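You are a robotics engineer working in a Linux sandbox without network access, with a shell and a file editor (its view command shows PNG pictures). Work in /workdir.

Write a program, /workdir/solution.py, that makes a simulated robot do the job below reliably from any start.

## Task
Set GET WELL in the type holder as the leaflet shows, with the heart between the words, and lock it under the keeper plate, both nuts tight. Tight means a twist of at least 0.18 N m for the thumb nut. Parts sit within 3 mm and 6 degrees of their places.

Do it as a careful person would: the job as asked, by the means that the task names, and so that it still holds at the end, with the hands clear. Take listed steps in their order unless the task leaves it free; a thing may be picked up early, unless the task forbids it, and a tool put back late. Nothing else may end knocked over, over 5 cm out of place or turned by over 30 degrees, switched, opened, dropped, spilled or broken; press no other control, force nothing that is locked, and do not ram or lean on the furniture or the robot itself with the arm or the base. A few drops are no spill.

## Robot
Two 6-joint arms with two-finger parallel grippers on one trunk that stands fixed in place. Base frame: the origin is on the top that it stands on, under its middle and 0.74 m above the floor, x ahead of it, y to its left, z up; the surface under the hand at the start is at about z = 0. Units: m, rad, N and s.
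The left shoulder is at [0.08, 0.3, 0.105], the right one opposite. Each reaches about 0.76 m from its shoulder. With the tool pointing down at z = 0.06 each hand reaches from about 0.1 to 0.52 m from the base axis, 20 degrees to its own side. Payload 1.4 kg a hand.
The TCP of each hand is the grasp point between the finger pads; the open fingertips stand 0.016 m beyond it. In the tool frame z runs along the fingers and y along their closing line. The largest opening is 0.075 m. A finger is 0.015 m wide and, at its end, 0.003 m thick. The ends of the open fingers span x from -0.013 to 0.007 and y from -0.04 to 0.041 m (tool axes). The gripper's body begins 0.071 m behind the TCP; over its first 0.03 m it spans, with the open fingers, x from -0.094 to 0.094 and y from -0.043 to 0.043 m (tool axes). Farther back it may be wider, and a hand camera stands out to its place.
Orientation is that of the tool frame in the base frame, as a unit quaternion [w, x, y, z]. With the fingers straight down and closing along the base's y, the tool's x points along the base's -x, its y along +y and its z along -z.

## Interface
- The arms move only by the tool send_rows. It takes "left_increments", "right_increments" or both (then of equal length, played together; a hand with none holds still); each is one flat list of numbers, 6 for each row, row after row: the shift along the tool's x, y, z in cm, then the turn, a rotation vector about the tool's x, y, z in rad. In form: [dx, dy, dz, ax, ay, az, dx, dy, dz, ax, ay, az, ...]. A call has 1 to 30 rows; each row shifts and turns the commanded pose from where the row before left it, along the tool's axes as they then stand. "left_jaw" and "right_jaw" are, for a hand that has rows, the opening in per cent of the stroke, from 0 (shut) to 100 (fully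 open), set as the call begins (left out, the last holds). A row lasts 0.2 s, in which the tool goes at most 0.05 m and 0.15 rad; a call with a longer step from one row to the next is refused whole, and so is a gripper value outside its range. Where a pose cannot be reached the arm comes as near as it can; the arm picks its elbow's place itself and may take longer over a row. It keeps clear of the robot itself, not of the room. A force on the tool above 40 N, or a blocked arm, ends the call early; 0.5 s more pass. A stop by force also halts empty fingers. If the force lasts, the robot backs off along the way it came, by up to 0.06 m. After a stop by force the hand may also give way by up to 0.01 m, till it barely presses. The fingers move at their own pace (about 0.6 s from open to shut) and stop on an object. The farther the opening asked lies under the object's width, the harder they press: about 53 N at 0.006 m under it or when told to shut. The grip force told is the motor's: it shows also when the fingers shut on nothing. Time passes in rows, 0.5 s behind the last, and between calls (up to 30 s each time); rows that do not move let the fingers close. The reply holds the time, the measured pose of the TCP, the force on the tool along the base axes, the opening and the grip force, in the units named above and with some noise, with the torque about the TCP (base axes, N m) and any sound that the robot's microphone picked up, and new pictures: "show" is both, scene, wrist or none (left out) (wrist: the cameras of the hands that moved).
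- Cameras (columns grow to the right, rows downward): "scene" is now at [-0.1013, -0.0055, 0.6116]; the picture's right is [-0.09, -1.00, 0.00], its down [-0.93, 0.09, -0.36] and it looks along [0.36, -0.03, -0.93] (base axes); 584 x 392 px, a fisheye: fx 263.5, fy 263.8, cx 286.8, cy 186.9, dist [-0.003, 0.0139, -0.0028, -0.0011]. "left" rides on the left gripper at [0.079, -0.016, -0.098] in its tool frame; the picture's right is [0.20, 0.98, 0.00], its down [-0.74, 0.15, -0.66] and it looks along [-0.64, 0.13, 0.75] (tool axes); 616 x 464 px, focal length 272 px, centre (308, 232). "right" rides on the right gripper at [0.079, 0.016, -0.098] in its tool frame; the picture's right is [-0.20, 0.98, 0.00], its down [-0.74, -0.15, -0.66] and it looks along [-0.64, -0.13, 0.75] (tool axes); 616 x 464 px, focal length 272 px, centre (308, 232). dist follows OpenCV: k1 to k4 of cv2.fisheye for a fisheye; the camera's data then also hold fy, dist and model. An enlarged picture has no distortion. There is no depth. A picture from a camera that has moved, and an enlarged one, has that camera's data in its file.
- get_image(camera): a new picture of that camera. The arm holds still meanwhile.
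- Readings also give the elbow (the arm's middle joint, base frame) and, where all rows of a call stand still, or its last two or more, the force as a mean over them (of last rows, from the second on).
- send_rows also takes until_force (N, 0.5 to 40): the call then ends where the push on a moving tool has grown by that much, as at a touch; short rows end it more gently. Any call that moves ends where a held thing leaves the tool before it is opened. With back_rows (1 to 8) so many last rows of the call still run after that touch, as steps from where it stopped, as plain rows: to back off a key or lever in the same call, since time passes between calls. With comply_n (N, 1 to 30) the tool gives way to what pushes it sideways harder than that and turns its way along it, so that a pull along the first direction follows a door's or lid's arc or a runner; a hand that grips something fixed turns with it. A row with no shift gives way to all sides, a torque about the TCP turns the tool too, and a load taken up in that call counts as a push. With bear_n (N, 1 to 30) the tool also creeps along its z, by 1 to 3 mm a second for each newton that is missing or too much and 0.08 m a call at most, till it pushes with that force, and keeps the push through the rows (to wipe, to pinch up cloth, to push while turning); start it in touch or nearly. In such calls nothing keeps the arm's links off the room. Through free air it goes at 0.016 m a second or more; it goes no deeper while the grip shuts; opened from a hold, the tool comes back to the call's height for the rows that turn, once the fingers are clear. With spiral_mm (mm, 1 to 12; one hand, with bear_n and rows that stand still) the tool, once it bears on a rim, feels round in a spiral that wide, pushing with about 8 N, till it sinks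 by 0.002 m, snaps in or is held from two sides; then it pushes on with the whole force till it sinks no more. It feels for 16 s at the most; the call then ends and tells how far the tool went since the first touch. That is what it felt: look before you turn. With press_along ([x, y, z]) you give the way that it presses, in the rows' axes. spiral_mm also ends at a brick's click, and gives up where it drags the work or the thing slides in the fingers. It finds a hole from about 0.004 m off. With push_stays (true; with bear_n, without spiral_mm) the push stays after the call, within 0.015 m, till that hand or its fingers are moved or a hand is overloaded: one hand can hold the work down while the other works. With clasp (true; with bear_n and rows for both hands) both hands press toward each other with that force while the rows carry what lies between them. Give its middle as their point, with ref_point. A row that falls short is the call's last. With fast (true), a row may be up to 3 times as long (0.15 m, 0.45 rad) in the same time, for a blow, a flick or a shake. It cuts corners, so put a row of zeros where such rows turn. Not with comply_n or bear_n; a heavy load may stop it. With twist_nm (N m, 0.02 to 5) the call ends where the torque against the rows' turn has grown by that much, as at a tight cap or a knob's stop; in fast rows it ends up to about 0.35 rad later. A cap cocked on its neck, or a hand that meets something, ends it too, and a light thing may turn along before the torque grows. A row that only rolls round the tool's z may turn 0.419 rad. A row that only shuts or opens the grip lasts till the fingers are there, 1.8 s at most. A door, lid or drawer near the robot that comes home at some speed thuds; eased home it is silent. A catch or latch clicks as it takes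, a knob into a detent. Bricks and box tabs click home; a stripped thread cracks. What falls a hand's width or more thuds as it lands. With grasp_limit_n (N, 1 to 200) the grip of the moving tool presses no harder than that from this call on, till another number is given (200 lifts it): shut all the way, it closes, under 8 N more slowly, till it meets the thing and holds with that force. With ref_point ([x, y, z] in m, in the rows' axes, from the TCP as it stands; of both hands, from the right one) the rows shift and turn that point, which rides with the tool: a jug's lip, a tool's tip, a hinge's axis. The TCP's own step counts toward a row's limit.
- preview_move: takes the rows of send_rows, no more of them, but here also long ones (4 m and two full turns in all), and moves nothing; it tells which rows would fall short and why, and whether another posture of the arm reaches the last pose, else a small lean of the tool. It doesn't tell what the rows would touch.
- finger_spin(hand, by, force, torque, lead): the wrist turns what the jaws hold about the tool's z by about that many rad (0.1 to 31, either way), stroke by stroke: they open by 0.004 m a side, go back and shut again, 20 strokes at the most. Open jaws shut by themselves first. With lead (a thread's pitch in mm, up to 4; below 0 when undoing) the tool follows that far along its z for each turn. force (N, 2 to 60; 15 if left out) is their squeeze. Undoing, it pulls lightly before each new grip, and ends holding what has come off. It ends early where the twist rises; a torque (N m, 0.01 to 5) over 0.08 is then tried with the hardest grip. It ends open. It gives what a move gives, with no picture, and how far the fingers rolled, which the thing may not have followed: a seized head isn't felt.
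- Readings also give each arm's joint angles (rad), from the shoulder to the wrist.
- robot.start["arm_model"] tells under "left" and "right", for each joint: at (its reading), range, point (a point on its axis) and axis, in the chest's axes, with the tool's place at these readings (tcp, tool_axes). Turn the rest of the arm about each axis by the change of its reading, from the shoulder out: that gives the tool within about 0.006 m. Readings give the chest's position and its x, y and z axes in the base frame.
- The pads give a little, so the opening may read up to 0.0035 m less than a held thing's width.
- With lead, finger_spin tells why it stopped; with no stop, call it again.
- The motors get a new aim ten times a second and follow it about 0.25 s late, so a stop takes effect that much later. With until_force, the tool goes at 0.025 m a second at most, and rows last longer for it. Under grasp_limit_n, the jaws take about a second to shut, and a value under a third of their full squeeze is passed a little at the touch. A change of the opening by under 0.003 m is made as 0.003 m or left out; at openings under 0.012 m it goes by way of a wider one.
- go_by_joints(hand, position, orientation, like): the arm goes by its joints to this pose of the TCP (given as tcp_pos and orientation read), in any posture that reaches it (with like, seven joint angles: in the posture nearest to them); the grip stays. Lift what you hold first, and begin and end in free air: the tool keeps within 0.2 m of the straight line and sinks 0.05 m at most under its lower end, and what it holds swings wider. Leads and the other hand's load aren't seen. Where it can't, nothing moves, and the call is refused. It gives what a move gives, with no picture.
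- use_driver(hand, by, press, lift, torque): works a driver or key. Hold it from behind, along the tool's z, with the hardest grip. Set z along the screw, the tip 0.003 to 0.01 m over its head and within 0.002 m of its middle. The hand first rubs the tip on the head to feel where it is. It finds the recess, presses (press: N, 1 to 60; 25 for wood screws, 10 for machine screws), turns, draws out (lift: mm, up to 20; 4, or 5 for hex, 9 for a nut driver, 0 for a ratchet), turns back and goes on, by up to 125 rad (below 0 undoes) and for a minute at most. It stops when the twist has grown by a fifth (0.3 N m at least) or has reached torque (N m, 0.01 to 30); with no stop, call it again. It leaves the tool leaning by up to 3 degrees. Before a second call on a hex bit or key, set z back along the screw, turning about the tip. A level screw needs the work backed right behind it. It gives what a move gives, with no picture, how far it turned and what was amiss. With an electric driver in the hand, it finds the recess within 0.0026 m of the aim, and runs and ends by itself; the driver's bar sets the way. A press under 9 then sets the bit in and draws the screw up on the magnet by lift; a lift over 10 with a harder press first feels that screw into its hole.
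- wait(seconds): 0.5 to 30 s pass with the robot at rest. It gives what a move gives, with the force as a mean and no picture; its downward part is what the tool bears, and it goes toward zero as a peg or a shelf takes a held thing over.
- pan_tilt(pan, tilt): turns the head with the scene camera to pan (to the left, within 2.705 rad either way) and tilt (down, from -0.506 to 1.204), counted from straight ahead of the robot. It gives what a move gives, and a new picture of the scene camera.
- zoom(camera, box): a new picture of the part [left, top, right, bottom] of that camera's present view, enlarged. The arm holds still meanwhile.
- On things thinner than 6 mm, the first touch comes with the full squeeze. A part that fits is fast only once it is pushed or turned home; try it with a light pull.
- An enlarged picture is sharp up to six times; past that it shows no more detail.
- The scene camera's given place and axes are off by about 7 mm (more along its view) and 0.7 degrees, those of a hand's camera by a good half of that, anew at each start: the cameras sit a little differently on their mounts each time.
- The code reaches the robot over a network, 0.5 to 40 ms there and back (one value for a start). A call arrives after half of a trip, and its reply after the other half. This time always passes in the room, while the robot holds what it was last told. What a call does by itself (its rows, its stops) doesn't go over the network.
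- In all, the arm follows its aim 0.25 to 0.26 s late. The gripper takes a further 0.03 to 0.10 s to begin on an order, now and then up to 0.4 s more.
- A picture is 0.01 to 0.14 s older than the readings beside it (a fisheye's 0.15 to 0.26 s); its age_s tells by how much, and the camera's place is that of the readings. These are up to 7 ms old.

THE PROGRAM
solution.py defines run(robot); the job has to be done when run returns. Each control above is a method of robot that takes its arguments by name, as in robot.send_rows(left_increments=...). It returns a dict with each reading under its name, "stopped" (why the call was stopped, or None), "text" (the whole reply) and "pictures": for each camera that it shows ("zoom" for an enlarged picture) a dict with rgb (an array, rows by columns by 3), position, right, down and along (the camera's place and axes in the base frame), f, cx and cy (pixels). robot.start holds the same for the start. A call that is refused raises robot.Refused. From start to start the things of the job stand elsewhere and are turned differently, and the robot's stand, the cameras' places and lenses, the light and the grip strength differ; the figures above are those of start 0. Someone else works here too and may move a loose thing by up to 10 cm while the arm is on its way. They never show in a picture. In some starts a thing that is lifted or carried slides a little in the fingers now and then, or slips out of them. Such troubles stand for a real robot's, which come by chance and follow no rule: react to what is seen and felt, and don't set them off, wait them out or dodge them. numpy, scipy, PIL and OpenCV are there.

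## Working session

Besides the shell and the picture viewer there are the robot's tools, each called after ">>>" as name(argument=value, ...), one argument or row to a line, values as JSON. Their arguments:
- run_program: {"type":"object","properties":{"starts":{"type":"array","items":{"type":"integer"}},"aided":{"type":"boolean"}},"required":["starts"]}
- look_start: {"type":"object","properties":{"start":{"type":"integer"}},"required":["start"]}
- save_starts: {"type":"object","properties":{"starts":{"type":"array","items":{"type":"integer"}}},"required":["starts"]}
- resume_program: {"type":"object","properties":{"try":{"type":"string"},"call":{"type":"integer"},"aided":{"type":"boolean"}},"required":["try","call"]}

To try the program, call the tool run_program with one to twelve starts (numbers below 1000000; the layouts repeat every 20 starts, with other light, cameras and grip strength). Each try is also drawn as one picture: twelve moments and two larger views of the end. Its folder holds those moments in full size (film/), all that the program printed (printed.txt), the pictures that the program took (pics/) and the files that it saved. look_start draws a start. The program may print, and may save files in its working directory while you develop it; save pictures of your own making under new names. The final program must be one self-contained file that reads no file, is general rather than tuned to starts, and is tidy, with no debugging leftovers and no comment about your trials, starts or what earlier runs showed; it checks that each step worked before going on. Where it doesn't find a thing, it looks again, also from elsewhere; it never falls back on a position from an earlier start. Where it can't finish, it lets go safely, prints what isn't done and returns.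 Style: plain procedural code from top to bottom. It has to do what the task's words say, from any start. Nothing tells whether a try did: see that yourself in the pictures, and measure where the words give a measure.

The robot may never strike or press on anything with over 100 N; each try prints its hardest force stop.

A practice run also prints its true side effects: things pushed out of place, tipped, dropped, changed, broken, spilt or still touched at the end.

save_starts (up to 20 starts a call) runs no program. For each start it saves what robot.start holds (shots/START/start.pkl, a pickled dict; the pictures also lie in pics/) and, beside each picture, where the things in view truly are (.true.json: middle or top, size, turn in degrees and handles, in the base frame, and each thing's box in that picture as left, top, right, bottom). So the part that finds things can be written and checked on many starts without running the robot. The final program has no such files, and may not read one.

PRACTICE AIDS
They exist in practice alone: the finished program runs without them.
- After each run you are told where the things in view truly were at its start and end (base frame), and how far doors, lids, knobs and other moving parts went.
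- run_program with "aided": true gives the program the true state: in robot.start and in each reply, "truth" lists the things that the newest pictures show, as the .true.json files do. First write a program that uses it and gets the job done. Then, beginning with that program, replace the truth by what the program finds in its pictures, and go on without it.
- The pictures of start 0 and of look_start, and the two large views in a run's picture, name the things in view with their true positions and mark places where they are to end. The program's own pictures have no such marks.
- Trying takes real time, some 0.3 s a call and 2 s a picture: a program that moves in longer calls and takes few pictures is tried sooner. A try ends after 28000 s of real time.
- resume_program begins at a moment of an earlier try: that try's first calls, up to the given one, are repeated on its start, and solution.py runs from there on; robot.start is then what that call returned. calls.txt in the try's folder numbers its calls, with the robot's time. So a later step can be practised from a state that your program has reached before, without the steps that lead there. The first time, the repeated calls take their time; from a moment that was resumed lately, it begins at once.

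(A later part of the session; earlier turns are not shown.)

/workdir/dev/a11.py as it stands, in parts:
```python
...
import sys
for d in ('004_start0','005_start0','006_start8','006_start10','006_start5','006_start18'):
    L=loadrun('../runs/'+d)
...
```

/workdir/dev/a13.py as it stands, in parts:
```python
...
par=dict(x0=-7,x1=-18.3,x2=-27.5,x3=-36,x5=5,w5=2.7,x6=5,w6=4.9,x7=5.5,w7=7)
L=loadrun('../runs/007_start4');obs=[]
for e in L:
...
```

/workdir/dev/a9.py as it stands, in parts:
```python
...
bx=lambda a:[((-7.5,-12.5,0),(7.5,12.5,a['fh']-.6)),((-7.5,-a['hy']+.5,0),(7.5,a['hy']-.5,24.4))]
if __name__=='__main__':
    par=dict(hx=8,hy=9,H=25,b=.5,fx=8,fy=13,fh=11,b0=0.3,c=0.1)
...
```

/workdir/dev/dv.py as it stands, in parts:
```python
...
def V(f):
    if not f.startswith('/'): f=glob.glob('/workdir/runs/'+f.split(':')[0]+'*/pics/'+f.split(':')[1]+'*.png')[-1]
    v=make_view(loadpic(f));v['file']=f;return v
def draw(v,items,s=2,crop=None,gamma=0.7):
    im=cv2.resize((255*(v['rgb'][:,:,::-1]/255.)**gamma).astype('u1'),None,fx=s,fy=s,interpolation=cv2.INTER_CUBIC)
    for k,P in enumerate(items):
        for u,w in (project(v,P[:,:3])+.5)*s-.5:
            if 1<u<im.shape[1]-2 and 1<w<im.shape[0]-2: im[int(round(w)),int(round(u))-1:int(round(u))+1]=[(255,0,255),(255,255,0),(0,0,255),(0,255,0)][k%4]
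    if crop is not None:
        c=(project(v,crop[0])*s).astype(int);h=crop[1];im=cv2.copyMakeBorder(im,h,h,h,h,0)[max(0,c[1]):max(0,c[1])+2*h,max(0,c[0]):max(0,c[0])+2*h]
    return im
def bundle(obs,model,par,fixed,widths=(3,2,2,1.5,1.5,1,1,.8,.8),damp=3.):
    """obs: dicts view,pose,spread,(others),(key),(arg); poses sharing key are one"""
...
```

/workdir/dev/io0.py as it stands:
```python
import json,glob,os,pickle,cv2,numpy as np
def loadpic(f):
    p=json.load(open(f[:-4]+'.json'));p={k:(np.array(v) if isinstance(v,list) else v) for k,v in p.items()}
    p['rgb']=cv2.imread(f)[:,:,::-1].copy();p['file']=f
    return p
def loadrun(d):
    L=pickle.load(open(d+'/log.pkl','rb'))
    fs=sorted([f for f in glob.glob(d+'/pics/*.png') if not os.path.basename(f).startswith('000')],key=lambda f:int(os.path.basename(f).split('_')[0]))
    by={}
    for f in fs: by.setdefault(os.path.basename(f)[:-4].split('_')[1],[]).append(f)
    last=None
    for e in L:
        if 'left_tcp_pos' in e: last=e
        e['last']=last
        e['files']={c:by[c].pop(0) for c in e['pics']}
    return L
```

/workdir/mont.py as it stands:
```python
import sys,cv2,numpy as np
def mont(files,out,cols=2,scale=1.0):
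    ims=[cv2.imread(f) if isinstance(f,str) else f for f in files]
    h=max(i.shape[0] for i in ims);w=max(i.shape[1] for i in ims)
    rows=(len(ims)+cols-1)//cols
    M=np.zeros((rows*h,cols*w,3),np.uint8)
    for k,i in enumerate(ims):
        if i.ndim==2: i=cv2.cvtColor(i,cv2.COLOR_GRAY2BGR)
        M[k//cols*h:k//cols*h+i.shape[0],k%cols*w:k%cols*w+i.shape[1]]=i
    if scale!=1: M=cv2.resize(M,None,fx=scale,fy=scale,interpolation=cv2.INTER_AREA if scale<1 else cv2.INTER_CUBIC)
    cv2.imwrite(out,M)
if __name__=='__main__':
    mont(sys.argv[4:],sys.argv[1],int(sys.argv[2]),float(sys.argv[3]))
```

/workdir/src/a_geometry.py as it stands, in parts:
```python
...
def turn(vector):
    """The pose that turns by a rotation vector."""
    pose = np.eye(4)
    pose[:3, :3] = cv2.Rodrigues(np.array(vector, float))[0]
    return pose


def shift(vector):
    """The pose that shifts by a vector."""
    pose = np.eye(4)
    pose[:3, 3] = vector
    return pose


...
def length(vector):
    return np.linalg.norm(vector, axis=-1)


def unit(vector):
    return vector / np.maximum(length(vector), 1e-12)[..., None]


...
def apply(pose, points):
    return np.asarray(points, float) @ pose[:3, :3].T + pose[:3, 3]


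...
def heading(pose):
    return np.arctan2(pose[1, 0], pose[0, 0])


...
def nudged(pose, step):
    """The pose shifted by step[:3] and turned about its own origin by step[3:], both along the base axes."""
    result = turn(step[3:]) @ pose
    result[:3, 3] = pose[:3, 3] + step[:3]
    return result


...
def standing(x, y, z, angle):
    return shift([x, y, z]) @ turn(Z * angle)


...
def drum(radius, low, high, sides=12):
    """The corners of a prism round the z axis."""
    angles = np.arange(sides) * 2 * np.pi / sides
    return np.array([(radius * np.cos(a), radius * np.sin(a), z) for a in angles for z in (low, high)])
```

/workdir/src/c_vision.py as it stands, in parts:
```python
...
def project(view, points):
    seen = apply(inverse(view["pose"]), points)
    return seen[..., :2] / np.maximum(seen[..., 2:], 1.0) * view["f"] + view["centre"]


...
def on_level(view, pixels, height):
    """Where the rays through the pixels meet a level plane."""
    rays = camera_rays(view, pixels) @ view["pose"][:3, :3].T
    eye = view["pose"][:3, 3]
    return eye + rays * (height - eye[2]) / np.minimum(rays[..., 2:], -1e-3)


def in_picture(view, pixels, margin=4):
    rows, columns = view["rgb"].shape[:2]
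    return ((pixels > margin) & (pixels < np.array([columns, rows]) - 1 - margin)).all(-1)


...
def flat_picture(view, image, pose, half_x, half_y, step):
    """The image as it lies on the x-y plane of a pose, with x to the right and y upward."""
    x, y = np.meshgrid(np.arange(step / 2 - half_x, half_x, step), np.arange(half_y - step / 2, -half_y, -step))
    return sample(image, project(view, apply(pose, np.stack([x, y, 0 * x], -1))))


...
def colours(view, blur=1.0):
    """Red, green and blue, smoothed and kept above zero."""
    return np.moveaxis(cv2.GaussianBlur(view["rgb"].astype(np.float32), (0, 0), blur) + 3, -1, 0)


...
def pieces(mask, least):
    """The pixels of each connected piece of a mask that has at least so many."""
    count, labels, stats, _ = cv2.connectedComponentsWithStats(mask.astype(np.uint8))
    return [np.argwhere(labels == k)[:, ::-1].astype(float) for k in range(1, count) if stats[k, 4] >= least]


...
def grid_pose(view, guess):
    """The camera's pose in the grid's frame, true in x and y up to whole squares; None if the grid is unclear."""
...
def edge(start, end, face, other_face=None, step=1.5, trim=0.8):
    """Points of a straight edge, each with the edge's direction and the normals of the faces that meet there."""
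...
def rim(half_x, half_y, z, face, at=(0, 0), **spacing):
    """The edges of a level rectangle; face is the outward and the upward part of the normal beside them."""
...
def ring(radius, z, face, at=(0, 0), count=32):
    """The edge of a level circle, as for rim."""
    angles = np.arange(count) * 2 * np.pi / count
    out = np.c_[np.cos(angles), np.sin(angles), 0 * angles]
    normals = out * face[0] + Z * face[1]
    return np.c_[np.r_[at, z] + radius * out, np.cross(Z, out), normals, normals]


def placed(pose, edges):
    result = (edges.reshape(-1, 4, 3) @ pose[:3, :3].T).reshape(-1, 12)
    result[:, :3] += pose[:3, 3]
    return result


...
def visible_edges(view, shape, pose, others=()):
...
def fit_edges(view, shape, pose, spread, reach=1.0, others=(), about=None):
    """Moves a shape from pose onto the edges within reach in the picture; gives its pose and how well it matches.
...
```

View /tmp/m.png

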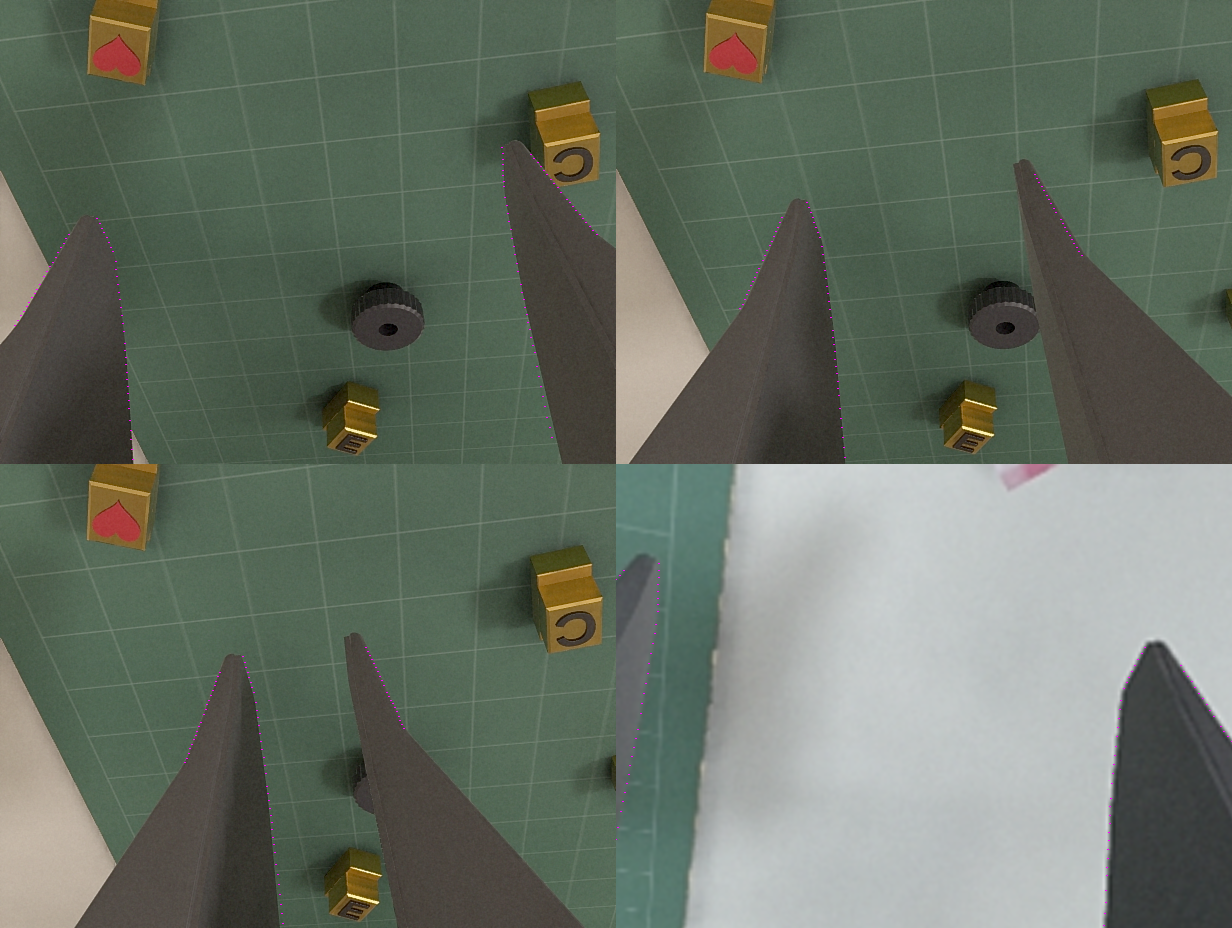

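```bash
cd /workdir/dev; cat > a15.py <<'E'
from dv import *
def bevelled(hx,hy,lo,hi,b,bv,b0,n=8):
    out=[]
    def E(a,c,f1,f2): 
        e=edge(a,c,f1,unit(np.array(f2,float)),trim=1.);P=e[0,:3]+np.linspace(0,1,n)[:,None]*(e[-1,:3]-e[0,:3]);out.append(np.c_[P,np.tile(e[0,3:],(n,1))])
    H=np.array([hx,hy,0])
    for o in (X,Y,-X,-Y):
        t=np.cross(Z,o);m=o*H;h=t*H
        E(m-o*b-h+Z*hi,m-o*b+h+Z*hi,Z,Z+o);E(m-h+Z*(hi-b),m+h+Z*(hi-b),o,Z+o)
        E(m-h+Z*(lo+b0),m+h+Z*(lo+b0),o,o-Z)
        E(m+h-(o+t)*bv+Z*lo,m+h-(o+t)*bv+Z*(hi-.5),o,t)
    return np.vstack(out)
def block(a):
    return dict(edges=np.vstack([bevelled(a['fx'],a['fy'],0,a['fh'],a['fb'],a['fv'],a['f0']),bevelled(a['hx'],a['hy'],a['fh'],a['H'],a['hb'],a['hv'],a['h0'])]),cores=[box(7.3,12.3,.7,a['fh']-.7),box(7.3,8.3,5,23.6)])
par=dict(fx=8,fy=13,fh=11,fb=.5,fv=0.1,f0=0.2,hx=8,hy=9,H=24.3,hb=.8,hv=0.1,h0=0.)
def brass_mask(view):
    red,green,blue=colours(view)
    yellow=np.log(np.maximum(green,0.75*red)/blue)
    return (yellow>np.clip(np.median(yellow),0,0.3)+0.33)&(red>0.6*green)
CORN=np.vstack([box(8,13,0,10.7),box(7.7,8.7,24,24)[::2]])
def guesses(view,px,turns):
    eye=view['pose'][:3,3];mid=px.mean(0);ways=np.c_[np.cos(np.arange(24)*np.pi/12),np.sin(np.arange(24)*np.pi/12)]
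    seen=(px@ways.T).max(0)
    C=(CORN-[0,0,12])@turns.transpose(0,2,1);h=4-C[...,2].min(1)
    c=on_level(view,mid[None],h[:,None]);sup=(project(view,C+c[:,None])@ways.T).max(1)
    d=seen-sup;t=d@ways/12;r=d-t@ways.T;sc=view['f']/length(c-eye)
    c=on_level(view,mid+t,h[:,None])
    return np.sqrt((r**2).mean(1))/sc,c-turns@[0,0,12.]
if __name__=='__main__':
  obs=[]
  for d,yaw in (('005_start0',0),('006_start8',0),('006_start10',1),('006_start5',0),('006_start18',0)):
    L=loadrun('../runs/'+d)
    for e0,e in zip(L,L[1:]):
        if 'zoom' in e['files'] and ('letter' in e['tag'] or 'heart' in e['tag']):
            h='right' if 'right' in e0['files'] else 'left'
            v0=V(os.path.abspath(e0['files'][h]));g=grid_pose(v0,turn(-Z*yaw*DEGREE)@v0['pose']);v=V(os.path.abspath(e['files']['zoom']))
            if g is not None: v['pose']=g
            P=pieces(cv2.morphologyEx(brass_mask(v).astype('u1'),cv2.MORPH_OPEN,np.ones((3,3))),2500)
            P=[p for p in P if in_picture(v,p,1).all()]
            if not P: print(d,e['tag'],'none');continue
            T=np.array([turn(Z*a)[:3,:3] for a in np.arange(0,np.pi,2*DEGREE)]);r,at=guesses(v,max(P,key=len),T);k=r.argmin()
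            pose=shift([*at[k,:2],6]);pose[:3,:3]=T[k];pose,sc=fit_edges(v,block(par),pose,[5,5,3,.005,.005,.1],1.5)
            print(d,os.path.basename(v['file']),e['tag'],g is not None,round(r[k],2),round(sc,2),pose[2,3].round(2))
            if g is not None and r[k]<0.8 and abs(pose[2,3]-6)<2:
                ab=pose.copy();ab[:3,:3]=turn(Z*heading(pose))[:3,:3];ab[2,3]=6
                obs.append(dict(view=v,pose=pose,about=ab,spread=[5,5,.1,.002,.002,.1]))
  bundle(obs,block,par,[],widths=(3,3,2,2,1.5,1.5,1,1,1,.8,.8,.7,.7),damp=30)
  print(np.array([o['pose'][2,3] for o in obs]))
  pickle.dump((obs,par),open('/tmp/blocks.pkl','wb'))
  mont([draw(o['view'],[placed(o['pose'],visible_edges(o['view'],block(par),o['pose']))],2,(apply(o['pose'],[0,0,12]),270)) for o in obs[1::4][:6]],'/tmp/m.png',3)
E
time python a15.py
```

```text
005_start0 004_zoom.png letter l block True 0.31 0.62 6.38
005_start0 007_zoom.png letter l block True 0.34 0.61 7.28
005_start0 009_zoom.png letter e block True 0.31 0.56 6.04
005_start0 012_zoom.png letter e block True 0.24 0.65 8.27
005_start0 019_zoom.png letter w block True 0.29 0.62 6.64
005_start0 022_zoom.png letter w block True 0.34 0.59 7.39
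005_start0 024_zoom.png letter c block True 0.35 0.6 6.95
005_start0 027_zoom.png letter c block True 0.34 0.59 7.22
005_start0 067_zoom.png letter f block True 0.3 0.54 6.96
005_start0 070_zoom.png letter f block True 0.26 0.63 7.23
005_start0 072_zoom.png letter g block True 0.2 0.6 7.8
005_start0 074_zoom.png letter g block True 0.34 0.53 6.5
005_start0 077_zoom.png letter t block True 0.32 0.57 8.31
005_start0 079_zoom.png letter t block True 0.29 0.59 7.83
005_start0 081_zoom.png letter e block True 0.21 0.6 7.19
005_start0 084_zoom.png letter e block True 0.34 0.55 7.37
005_start0 091_zoom.png letter l block True 0.26 0.6 6.23
005_start0 093_zoom.png letter l block True 0.28 0.53 7.6
006_start8 heart block none
006_start8 heart block none
006_start8 020_zoom.png letter l block True 1.27 0.65 2.71
006_start8 024_zoom.png letter l block True 0.97 0.7 2.4
006_start8 039_zoom.png letter l block True 0.41 0.64 5.66
006_start8 041_zoom.png letter t block True 0.96 0.62 2.94
006_start8 044_zoom.png letter t block True 1.04 0.69 1.69
006_start8 049_zoom.png letter e block False 1.26 0.38 8.53
006_start8 052_zoom.png letter e block True 1.19 0.33 6.97
006_start10 014_zoom.png letter l block True 0.26 0.7 7.52
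006_start10 017_zoom.png letter c block True 0.37 0.73 8.51
006_start10 031_zoom.png letter f block True 0.42 0.66 6.77
006_start10 034_zoom.png letter t block True 0.66 0.4 7.79
006_start10 038_zoom.png letter t block True 1.67 0.3 0.69
006_start5 letter l block none
006_start5 017_zoom.png heart block True 0.34 0.66 6.45
006_start5 019_zoom.png heart block True 0.38 0.7 5.67
006_start5 024_zoom.png letter e block True 0.23 0.69 8.07
006_start18 015_zoom.png letter l block True 0.43 0.7 5.63
006_start18 017_zoom.png letter w block True 0.43 0.71 7.24
006_start18 020_zoom.png heart block True 1.24 0.26 3.44
006_start18 023_zoom.png heart block True 1.23 0.27 4.31
006_start18 033_zoom.png letter f block True 0.35 0.69 10.7
[0.85 0.84 0.84 0.83 0.85 0.85 0.81 0.88 0.88 0.85 0.86 0.87 0.92 0.85 0.84 0.86 0.86 0.87 0.88 0.41 0.88 0.88 0.83 0.84]
{'fx': 8.11, 'fy': 13.1, 'fh': 11.5, 'fb': 0.34, 'fv': 0.06, 'f0': 0.65, 'hx': 8.09, 'hy': 9.07, 'H': 23.56, 'hb': 0.75, 'hv': 0.03, 'h0': -0.16}
[5.998 5.993 6.002 6.015 6.015 5.957 5.963 6.027 5.997 6.02  6.026 6.021 6.028 6.038 5.974 5.957 5.99  6.01  5.992 6.004 6.007 5.985 5.988 6.003]
real	0m16.711s
user	0m28.401s
sys	0m0.739s
```

View /tmp/m.png

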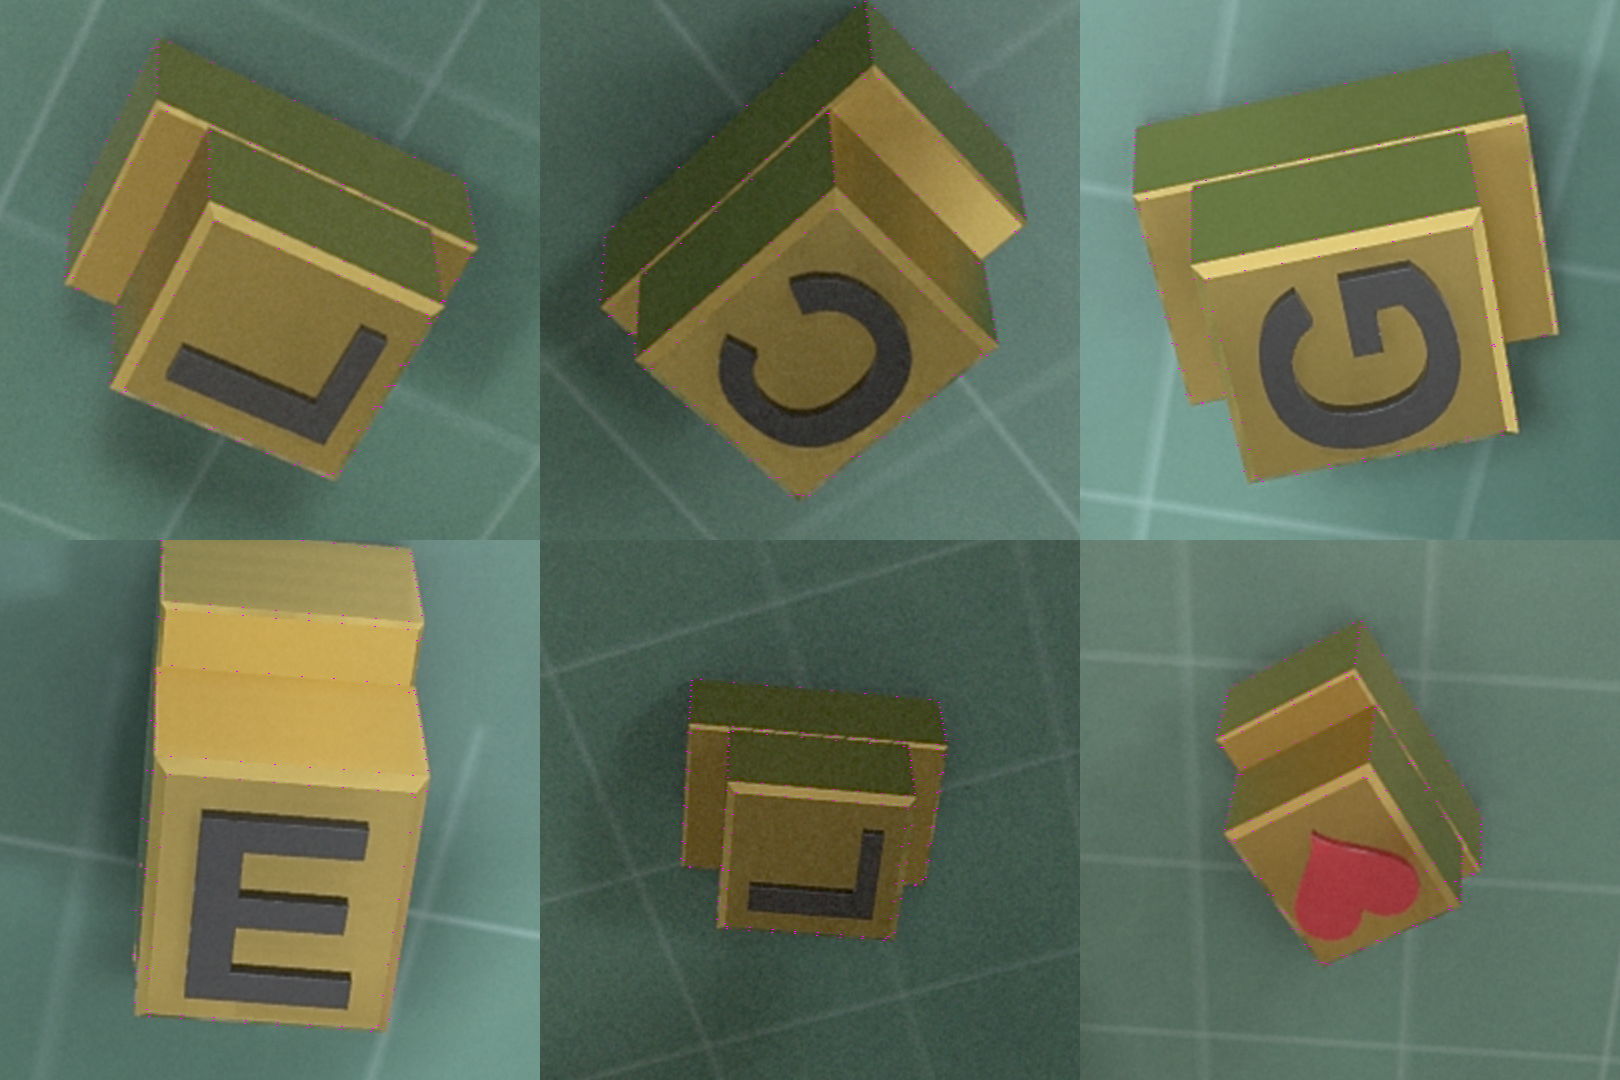

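```bash
cd /workdir/dev; cat > a16.py <<'E'
from dv import *
obs,par=pickle.load(open('/tmp/blocks.pkl','rb'))
ims=[]
for k in (0,2,4,6,8,10,12,20,21,22):
    o=obs[k];im=flat_picture(o['view'],o['view']['rgb'][...,::-1].copy(),o['pose']@shift([0,0,24.2]),8,9,0.05);im=(im*(200./np.percentile(im,90))).clip(0,255).astype('u1')
    im[20::40,::4]=255;im[::4,::40]=255;im[180,:]=(0,0,255);im[:,160]=(0,0,255);ims.append(im)
mont(ims,'/tmp/m.png',5)
for t in json.load(open('../shots/2/pics/000_scene.true.json'))['things']: print({k:v for k,v in t.items() if k!='box'})
E
python a16.py
```

```text
{'name': 'type holder', 'centre': [0.31, -0.066, 0.026], 'size': [0.25, 0.074, 0.039], 'yaw': -84.0, 'tilt': 0, 'foot_top_z': [0.006, 0.045]}
{'name': 'letter g block', 'centre': [0.163, 0.115, 0.013], 'size': [0.016, 0.026, 0.025], 'yaw': -104.0, 'tilt': 0, 'foot_top_z': [0.0, 0.025]}
{'name': 'letter e block', 'centre': [0.162, -0.291, 0.013], 'size': [0.016, 0.026, 0.025], 'yaw': 30.0, 'tilt': 0, 'foot_top_z': [0.0, 0.025]}
{'name': 'letter t block', 'centre': [0.285, 0.286, 0.019], 'size': [0.016, 0.026, 0.025], 'yaw': 159.0, 'tilt': 0, 'foot_top_z': [0.006, 0.031]}
{'name': 'heart block', 'centre': [0.302, -0.433, 0.019], 'size': [0.016, 0.026, 0.025], 'yaw': -85.0, 'tilt': 0, 'foot_top_z': [0.006, 0.031]}
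{'name': 'letter w block', 'centre': [0.521, 0.003, 0.019], 'size': [0.016, 0.026, 0.025], 'yaw': 20.0, 'tilt': 0, 'foot_top_z': [0.006, 0.031]}
{'name': 'letter e block', 'centre': [0.214, 0.174, 0.019], 'size': [0.016, 0.026, 0.025], 'yaw': -61.0, 'tilt': 0, 'foot_top_z': [0.006, 0.031]}
{'name': 'letter l block', 'centre': [0.275, -0.373, 0.019], 'size': [0.016, 0.026, 0.025], 'yaw': -105.0, 'tilt': 0, 'foot_top_z': [0.006, 0.031]}
{'name': 'letter l block', 'centre': [0.381, 0.261, 0.019], 'size': [0.016, 0.026, 0.025], 'yaw': 166.0, 'tilt': 0, 'foot_top_z': [0.006, 0.031]}
{'name': 'keeper plate', 'centre': [0.425, -0.08, 0.018], 'size': [0.236, 0.04, 0.006], 'yaw': -90.0, 'tilt': 0, 'foot_top_z': [0.015, 0.021]}
{'name': 'thumb nut', 'centre': [0.395, 0.19, 0.015], 'size': [0.028, 0.028, 0.018], 'yaw': -90.0, 'tilt': 0, 'foot_top_z': [0.006, 0.024]}
{'name': 'thumb nut', 'centre': [0.395, -0.35, 0.015], 'size': [0.028, 0.028, 0.018], 'yaw': -90.0, 'tilt': 0, 'foot_top_z': [0.006, 0.024]}
{'name': 'letter c block', 'centre': [0.32, -0.28, 0.019], 'size': [0.016, 0.026, 0.025], 'yaw': -83.0, 'tilt': 0, 'foot_top_z': [0.006, 0.031]}
{'name': 'letter f block', 'centre': [0.32, 0.12, 0.019], 'size': [0.016, 0.026, 0.025], 'yaw': -90.0, 'tilt': 0, 'foot_top_z': [0.006, 0.031]}
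{'name': 'gingham', 'centre': [0.298, 0.464, 0.024], 'corners': [[0.198, 0.478, 0.001], [0.278, 0.34, 0.016], [0.417, 0.381, 0.001], [0.355, 0.554, 0.001]], 'top_z': 0.068, 'own_corners': [[0.328, 0.561, 0.003], [0.226, 0.501, 0.001], [0.268, 0.524, 0.027], [0.417, 0.381, 0.001]], 'lies_open': 0.22}
{'name': 'plate rest', 'centre': [0.425, -0.08, 0.011], 'size': [0.21, 0.07, 0.009], 'yaw': -90.0, 'tilt': 0, 'foot_top_z': [0.006, 0.015]}
```

View /tmp/m.png

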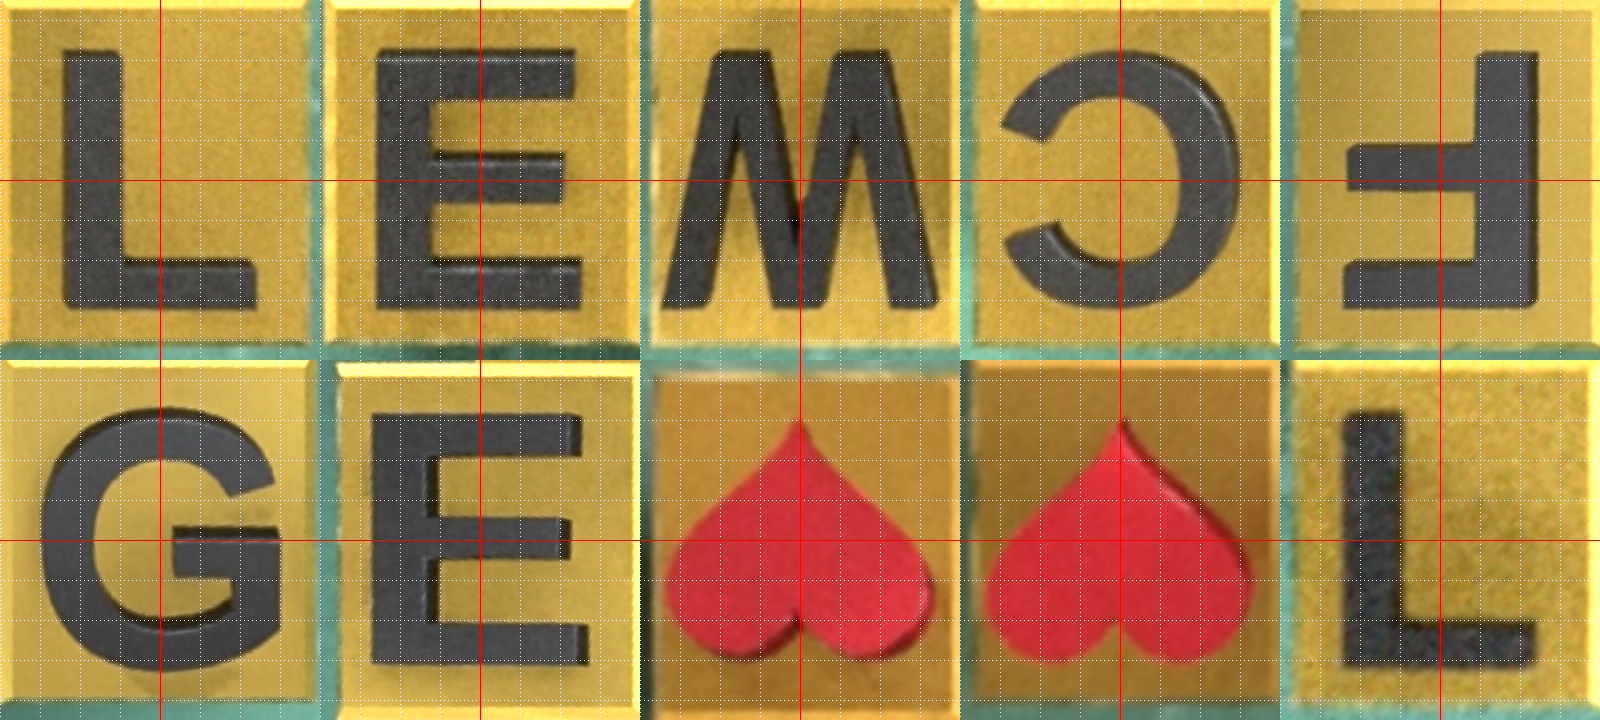

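```bash
cd /workdir/dev; cat > a16.py <<'E'
from dv import *
from a15 import block
obs,par=pickle.load(open('/tmp/blocks.pkl','rb'))
k=13.02/par['fy']
for n in ('fx','fy','hx','hy'): par[n]*=k
d=(1-k)*115
for n in ('fh','H','f0'): par[n]=par[n]*k+d
for o in obs:
    e=o['view']['pose'][:3,3];o['pose'][:2,3]=e[:2]+(o['pose'][:2,3]-e[:2])*k
bundle(obs,block,par,['fy'],widths=(2,1.5,1.5,1,1,1,.8,.8,.7,.7),damp=1)
v=V('006_start8:049');im=cv2.resize(v['rgb'][130:330,160:360,::-1],None,fx=4,fy=4,interpolation=cv2.INTER_CUBIC)
v=V('006_start8:052');im2=cv2.resize(v['rgb'][130:330,200:400,::-1],None,fx=4,fy=4,interpolation=cv2.INTER_CUBIC)
mont([im,im2],'/tmp/m.png',2)
E
python a16.py; cd ..; python mont.py /tmp/m2.png 3 0.8 runs/004_start0/pics/053_zoom.png runs/004_start0/pics/051_right.png runs/006_start8/pics/032_zoom.png runs/006_start8/pics/033_right.png runs/006_start5/pics/034_zoom.png runs/004_start0/pics/055_zoom.png
```

```text
[0.85 0.85 0.84 0.83 0.85 0.84 0.8  0.88 0.86 0.85 0.85 0.86 0.92 0.86 0.83 0.86 0.86 0.86 0.88 0.41 0.88 0.88 0.82 0.83]
{'fx': 8.06, 'fy': 13.02, 'fh': 12.44, 'fb': 0.34, 'fv': 0.06, 'f0': 1.66, 'hx': 8.03, 'hy': 9.01, 'H': 24.42, 'hb': 0.75, 'hv': 0.03, 'h0': -0.2}
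```

View /tmp/m.png

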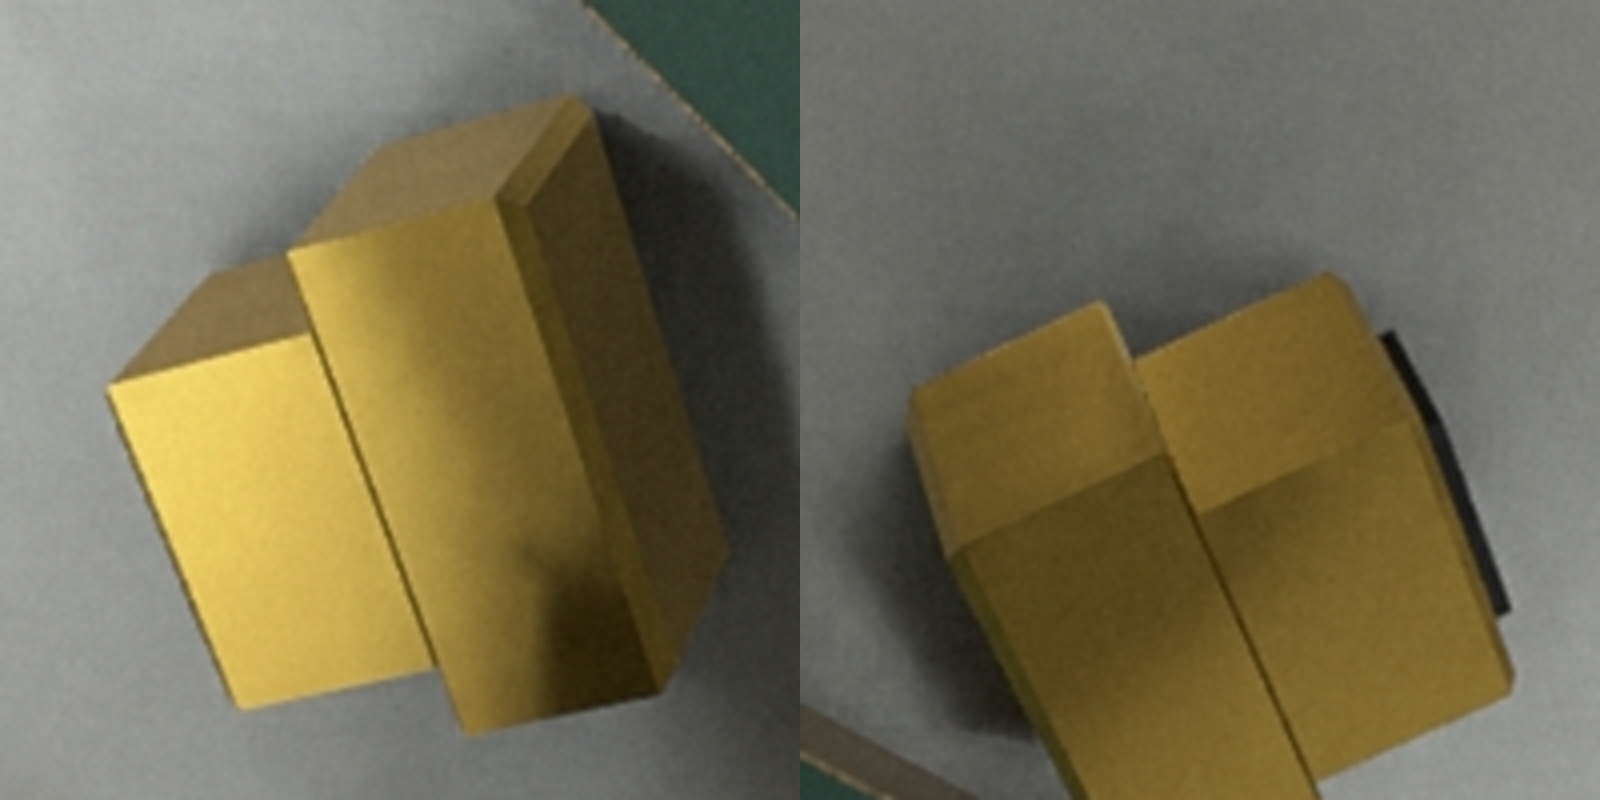

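View /tmp/m2.png

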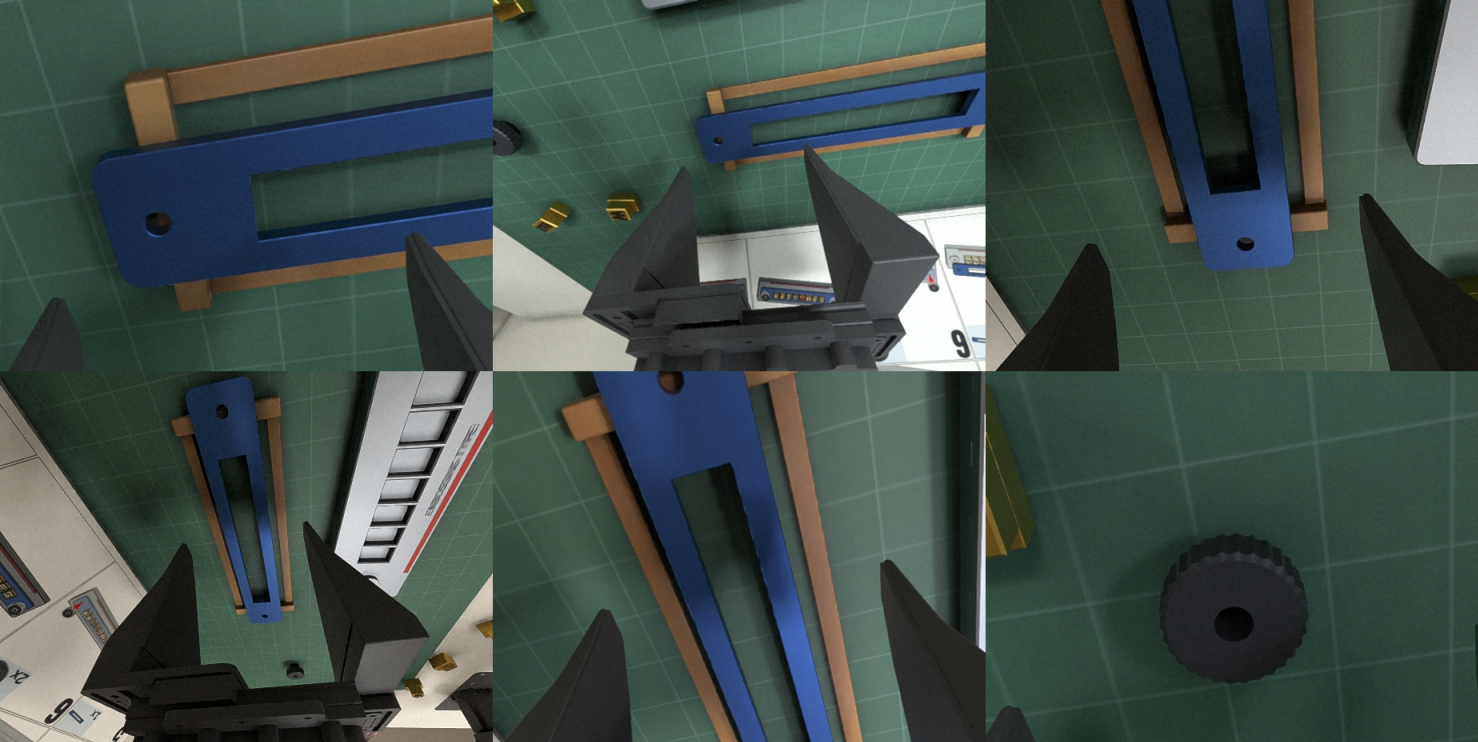

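```bash
cd /workdir/src; cat >> c_vision.py <<'E'
def search_edges(view, shape, pose, spread, shifts, angles=(0,), others=(), tries=5):
    """Tries a shape at all the shifts and turns about z, fits the likeliest places and gives the best fit."""
    shown = visible_edges(view, shape, pose, others)
    if len(shown) < 12:
        return pose, 0.0
    shown = shown[::len(shown) // 300 + 1]
    gap = np.sort(length(shifts - shifts[0]))[1]
    size = int(0.5 * gap * view["f"] / length(pose[:3, 3] - view["pose"][:3, 3]) + 0.5) * 2 + 1
    down, across = np.gradient(cv2.GaussianBlur(view["soft"], (0, 0), 1.0), axis=(0, 1))
    maps = []
    for angle in np.arange(8) * np.pi / 8:
        ahead = length(across * np.cos(angle) + down * np.sin(angle))
        aside = length(down * np.cos(angle) - across * np.sin(angle))
        strength = np.tanh(np.maximum(ahead - 1.5 * aside, 0) / (2 * view["grain"])).astype(np.float32)
        maps.append(cv2.blur(cv2.dilate(strength, np.ones((size, size), np.uint8)), (size, size)))
    maps = np.pad(maps, ((0, 0), (1, 1), (1, 1)), constant_values=0.25)
    scores = []
    for angle in angles:
        edges = placed(nudged(pose, np.r_[0, 0, 0, Z * angle]), shown)
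        along = project(view, edges[:, :3] + 0.1 * edges[:, 3:6]) - project(view, edges[:, :3])
        kinds = np.round(np.arctan2(along[:, 0], -along[:, 1]) * 8 / np.pi).astype(int) % 8
        pixels = np.clip(project(view, edges[:, :3] + shifts[:, None]) + 1.5, 0, np.array(maps.shape[:0:-1]) - 1)
        scores.append(maps[kinds, pixels[..., 1].astype(int), pixels[..., 0].astype(int)].mean(1))
    scores, fits = np.array(scores), []
    for _ in range(tries):
        angle, place = np.unravel_index(scores.argmax(), scores.shape)
        start = nudged(pose, np.r_[shifts[place], Z * angles[angle]])
        fits.append(fit_edges(view, shape, start, spread, 0.7 * gap, others, pose))
        scores[:, length(shifts - shifts[place]) < 1.6 * gap] = 0
    return max(fits, key=lambda fit: fit[1])


def lattice(gap, *reaches):
    """Shifts a gap apart, within a reach along each of x, y and z."""
    return np.array(list(itertools.product(*[np.arange(-(r // gap), r // gap + 1) * gap for r in reaches])), float)


E
cd ../dev; cat > a17.py <<'E'
from dv import *
import time
def plate(a):
    out=[rim(a['L']-a['b'],a['W']-a['b'],6,(0,1),trim=7,step=3),rim(a['L'],a['W'],6-a['b'],(.7,.7),trim=7,step=3),rim(a['L'],a['W'],a['z0'],(1,0),trim=7,step=3),
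      rim(a['wl'],a['ww'],6,(0,1),trim=2,step=2.5),rim(a['wl2'],a['ww2'],a['wz'],(-1,0),trim=2,step=2.5)]
    for s in (-1,1): out+=[ring(a['hr'],6,(0,1),(s*a['hx'],0),20),ring(a['hr2'],0,(-1,-.6),(s*a['hx'],0),20)]
    return dict(edges=np.vstack(out),cores=[box(116,4.5,.5,5.5)+[0,s*14.8,0] for s in(-1,1)])
def nut(a):
    return dict(edges=np.vstack([ring(a['r1'],a['H'],(0,1),count=60),ring(a['r'],a['H']-1,(.7,.7),count=60),ring(a['r'],a['zd'],(1,-.1),count=60),ring(a['hr'],a['H'],(0,1),count=30),ring(a['rc'],0,(1,0))]),cores=[drum(13,a['zd']+.5,17.5)])
pp=dict(L=118,W=20,b=.6,z0=.3,wl=78.5,ww=9.6,wl2=78.5,ww2=9.6,wz=0,hr=3.5,hr2=3.5,hx=104);pn=dict(r1=12.8,H=18,r=13.6,zd=8,hr=3.3,rc=7)
if __name__=='__main__':
  OP=[];ON=[]
  for d,yaw in (('004_start0',0),('005_start0',0),('006_start8',0),('006_start10',1),('006_start5',0),('006_start18',0)):
    L=loadrun('../runs/'+d);th={t['name']:t for t in json.load(open(f"../shots/{d.split('start')[1]}/pics/000_scene.true.json"))['things']}
    for e0,e in zip(L,L[1:]):
        if 'zoom' in e['files'] and ('plate' in e0['tag'] or 'nut' in e0['tag']):
            h='right' if 'right' in e0['files'] else 'left'
            v0=V(os.path.abspath(e0['files'][h]));raw=v0['pose'].copy();g=grid_pose(v0,turn(-Z*yaw*DEGREE)@v0['pose']);v=V(os.path.abspath(e['files']['zoom']))
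            if g is None: continue
            g=turn(Z*yaw*DEGREE)@g;g[:2,3]=raw[:2,3];v['pose']=v0['pose']=g;t=time.time()
            if 'plate' in e0['tag']:
                c=th['keeper plate'];P=standing(*(1000*np.array(c['centre'][:2])),15,c['yaw']*DEGREE);sp=[20,20,.5,.003,.003,.1]
                P,sc=search_edges(v0,plate(pp),P,sp,lattice(2,24,24,0),np.arange(-4,5)*DEGREE)
                P,sc2=fit_edges(v,plate(pp),P,sp,1);print(d,e0['tag'],sc,sc2,P[:3,3],time.time()-t)
                OP.append(dict(view=v,pose=P,about=standing(*P[:2,3],15,heading(P)),spread=[5,5,.2,.002,.002,.1]))
            else:
                c=on_level(v,np.array([308,232.]),20);sp=[20,20,.5,.003,.003,.01]
                P,sc=search_edges(v,nut(pn),standing(*c[:2],6,0),sp,lattice(1.5,30,30,0));print(d,e0['tag'],sc,P[:3,3],time.time()-t)
                if sc>.3: ON.append(dict(view=v,pose=P,about=standing(*P[:2,3],6,0),spread=[5,5,.1,.002,.002,.01]))
  bundle(OP,plate,pp,['L'],widths=(4,4,3,3,2,2,1.5,1.5,1,1,1),damp=1);bundle(ON,nut,pn,['H'],widths=(8,8,6,4,4,3,3,2,2,2),damp=1)
  mont([draw(o['view'],[placed(o['pose'],visible_edges(o['view'],plate(pp),o['pose']))],1) for o in OP[:3]]+[draw(o['view'],[placed(o['pose'],visible_edges(o['view'],nut(pn),o['pose']))],2,(apply(o['pose'],[0,0,12]),232),.5) for o in ON[1::3][:3]],'/tmp/m.png',3)
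E
time python a17.py
```

```text
004_start0 plate 0.7996128065942568 0.5853965859568672 [ 427.081 -122.219   14.872] 0.3999028205871582
004_start0 nut 0.40768588690831253 [ 396.245 -391.005    6.622] 0.2692117691040039
005_start0 thumb nut 0.37868504619141385 [ 388.505 -393.078    6.551] 0.24600768089294434
005_start0 thumb nut 0.39180449928238353 [ 403.599 -395.505    6.815] 0.27286720275878906
005_start0 thumb nut 0.3895744733615204 [403.254 154.665   6.604] 0.3044884204864502
005_start0 thumb nut 0.48725299082994955 [407.754 165.206   7.182] 0.32392024993896484
006_start8 keeper plate 0.8859637326205186 0.8153662643216519 [ 432.349 -135.561   16.47 ] 0.3787539005279541
006_start8 keeper plate 0.8612577387773497 0.791657625524825 [ 431.098 -134.988   16.639] 0.44214725494384766
006_start8 thumb nut 0.4861250955676182 [401.263 135.597   6.682] 0.3048419952392578
006_start10 keeper plate 0.8699232653928276 0.7521062000166743 [ 372.955 -134.778   16.504] 0.41218066215515137
006_start10 keeper plate 0.8584216292127643 0.7452954712518073 [ 375.245 -135.576   16.212] 0.48058414459228516
006_start5 thumb nut 0.5588900183055019 [ 388.475 -510.964    6.967] 0.25217127799987793
006_start5 keeper plate 0.8472070126414663 0.7656646629546009 [ 428.343 -230.262   16.676] 0.4093186855316162
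006_start5 keeper plate 0.8486592725333165 0.7668915923967573 [ 428.728 -231.866   16.332] 0.402829647064209
006_start5 thumb nut 0.517990070664062 [406.934  41.136   7.047] 0.25832319259643555
006_start18 keeper plate 0.0 0.0 [423. -45.  15.] 0.0056836605072021484
006_start18 thumb nut 0.554046925352093 [396.429 223.812   6.933] 0.25678062438964844Traceback (most recent call last):
  File "/workdir/dev/a17.py", line 30, in <module>
    bundle(OP,plate,pp,['L'],widths=(4,4,3,3,2,2,1.5,1.5,1,1,1),damp=1);bundle(ON,nut,pn,['H'],widths=(8,8,6,4,4,3,3,2,2,2),damp=1)
    ~~~~~~^^^^^^^^^^^^^^^^^^^^^^^^^^^^^^^^^^^^^^^^^^^^^^^^^^^^^^^^^^^^^
  File "/workdir/dev/dv.py", line 26, in bundle
    e=placed(o['pose'],E[ok]);w_=max(.7,wd*v['f']/900);n,m,w=nearest_edges(v,e,w_);p0=project(v,e[:,:3])
                                                             ~~~~~~~~~~~~~^^^^^^^^
  File "/workdir/src/c_vision.py", line 205, in nearest_edges
    profiles = sum(sample(view["soft"], lines + k * along[:, None]) for k in range(-2, 3)) / 5
               ~~~^^^^^^^^^^^^^^^^^^^^^^^^^^^^^^^^^^^^^^^^^^^^^^^^^^^^^^^^^^^^^^^^^^^^^^^^
  File "/workdir/src/c_vision.py", line 205, in <genexpr>
    profiles = sum(sample(view["soft"], lines + k * along[:, None]) for k in range(-2, 3)) / 5
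                   ~~~~~~^^^^^^^^^^^^^^^^^^^^^^^^^^^^^^^^^^^^^^^^^^
  File "/workdir/src/c_vision.py", line 43, in sample
    return cv2.remap(image, pixels[..., 0], pixels[..., 1], cv2.INTER_LINEAR, borderMode=cv2.BORDER_REPLICATE)
           ~~~~~~~~~^^^^^^^^^^^^^^^^^^^^^^^^^^^^^^^^^^^^^^^^^^^^^^^^^^^^^^^^^^^^^^^^^^^^^^^^^^^^^^^^^^^^^^^^^^
cv2.error: OpenCV(4.12.0) /io/opencv/modules/imgproc/src/imgwarp.cpp:1703: error: (-215:Assertion failed) !_map1.empty() in function 'remap'


real	0m7.501s
user	0m7.615s
sys	0m0.273s
```

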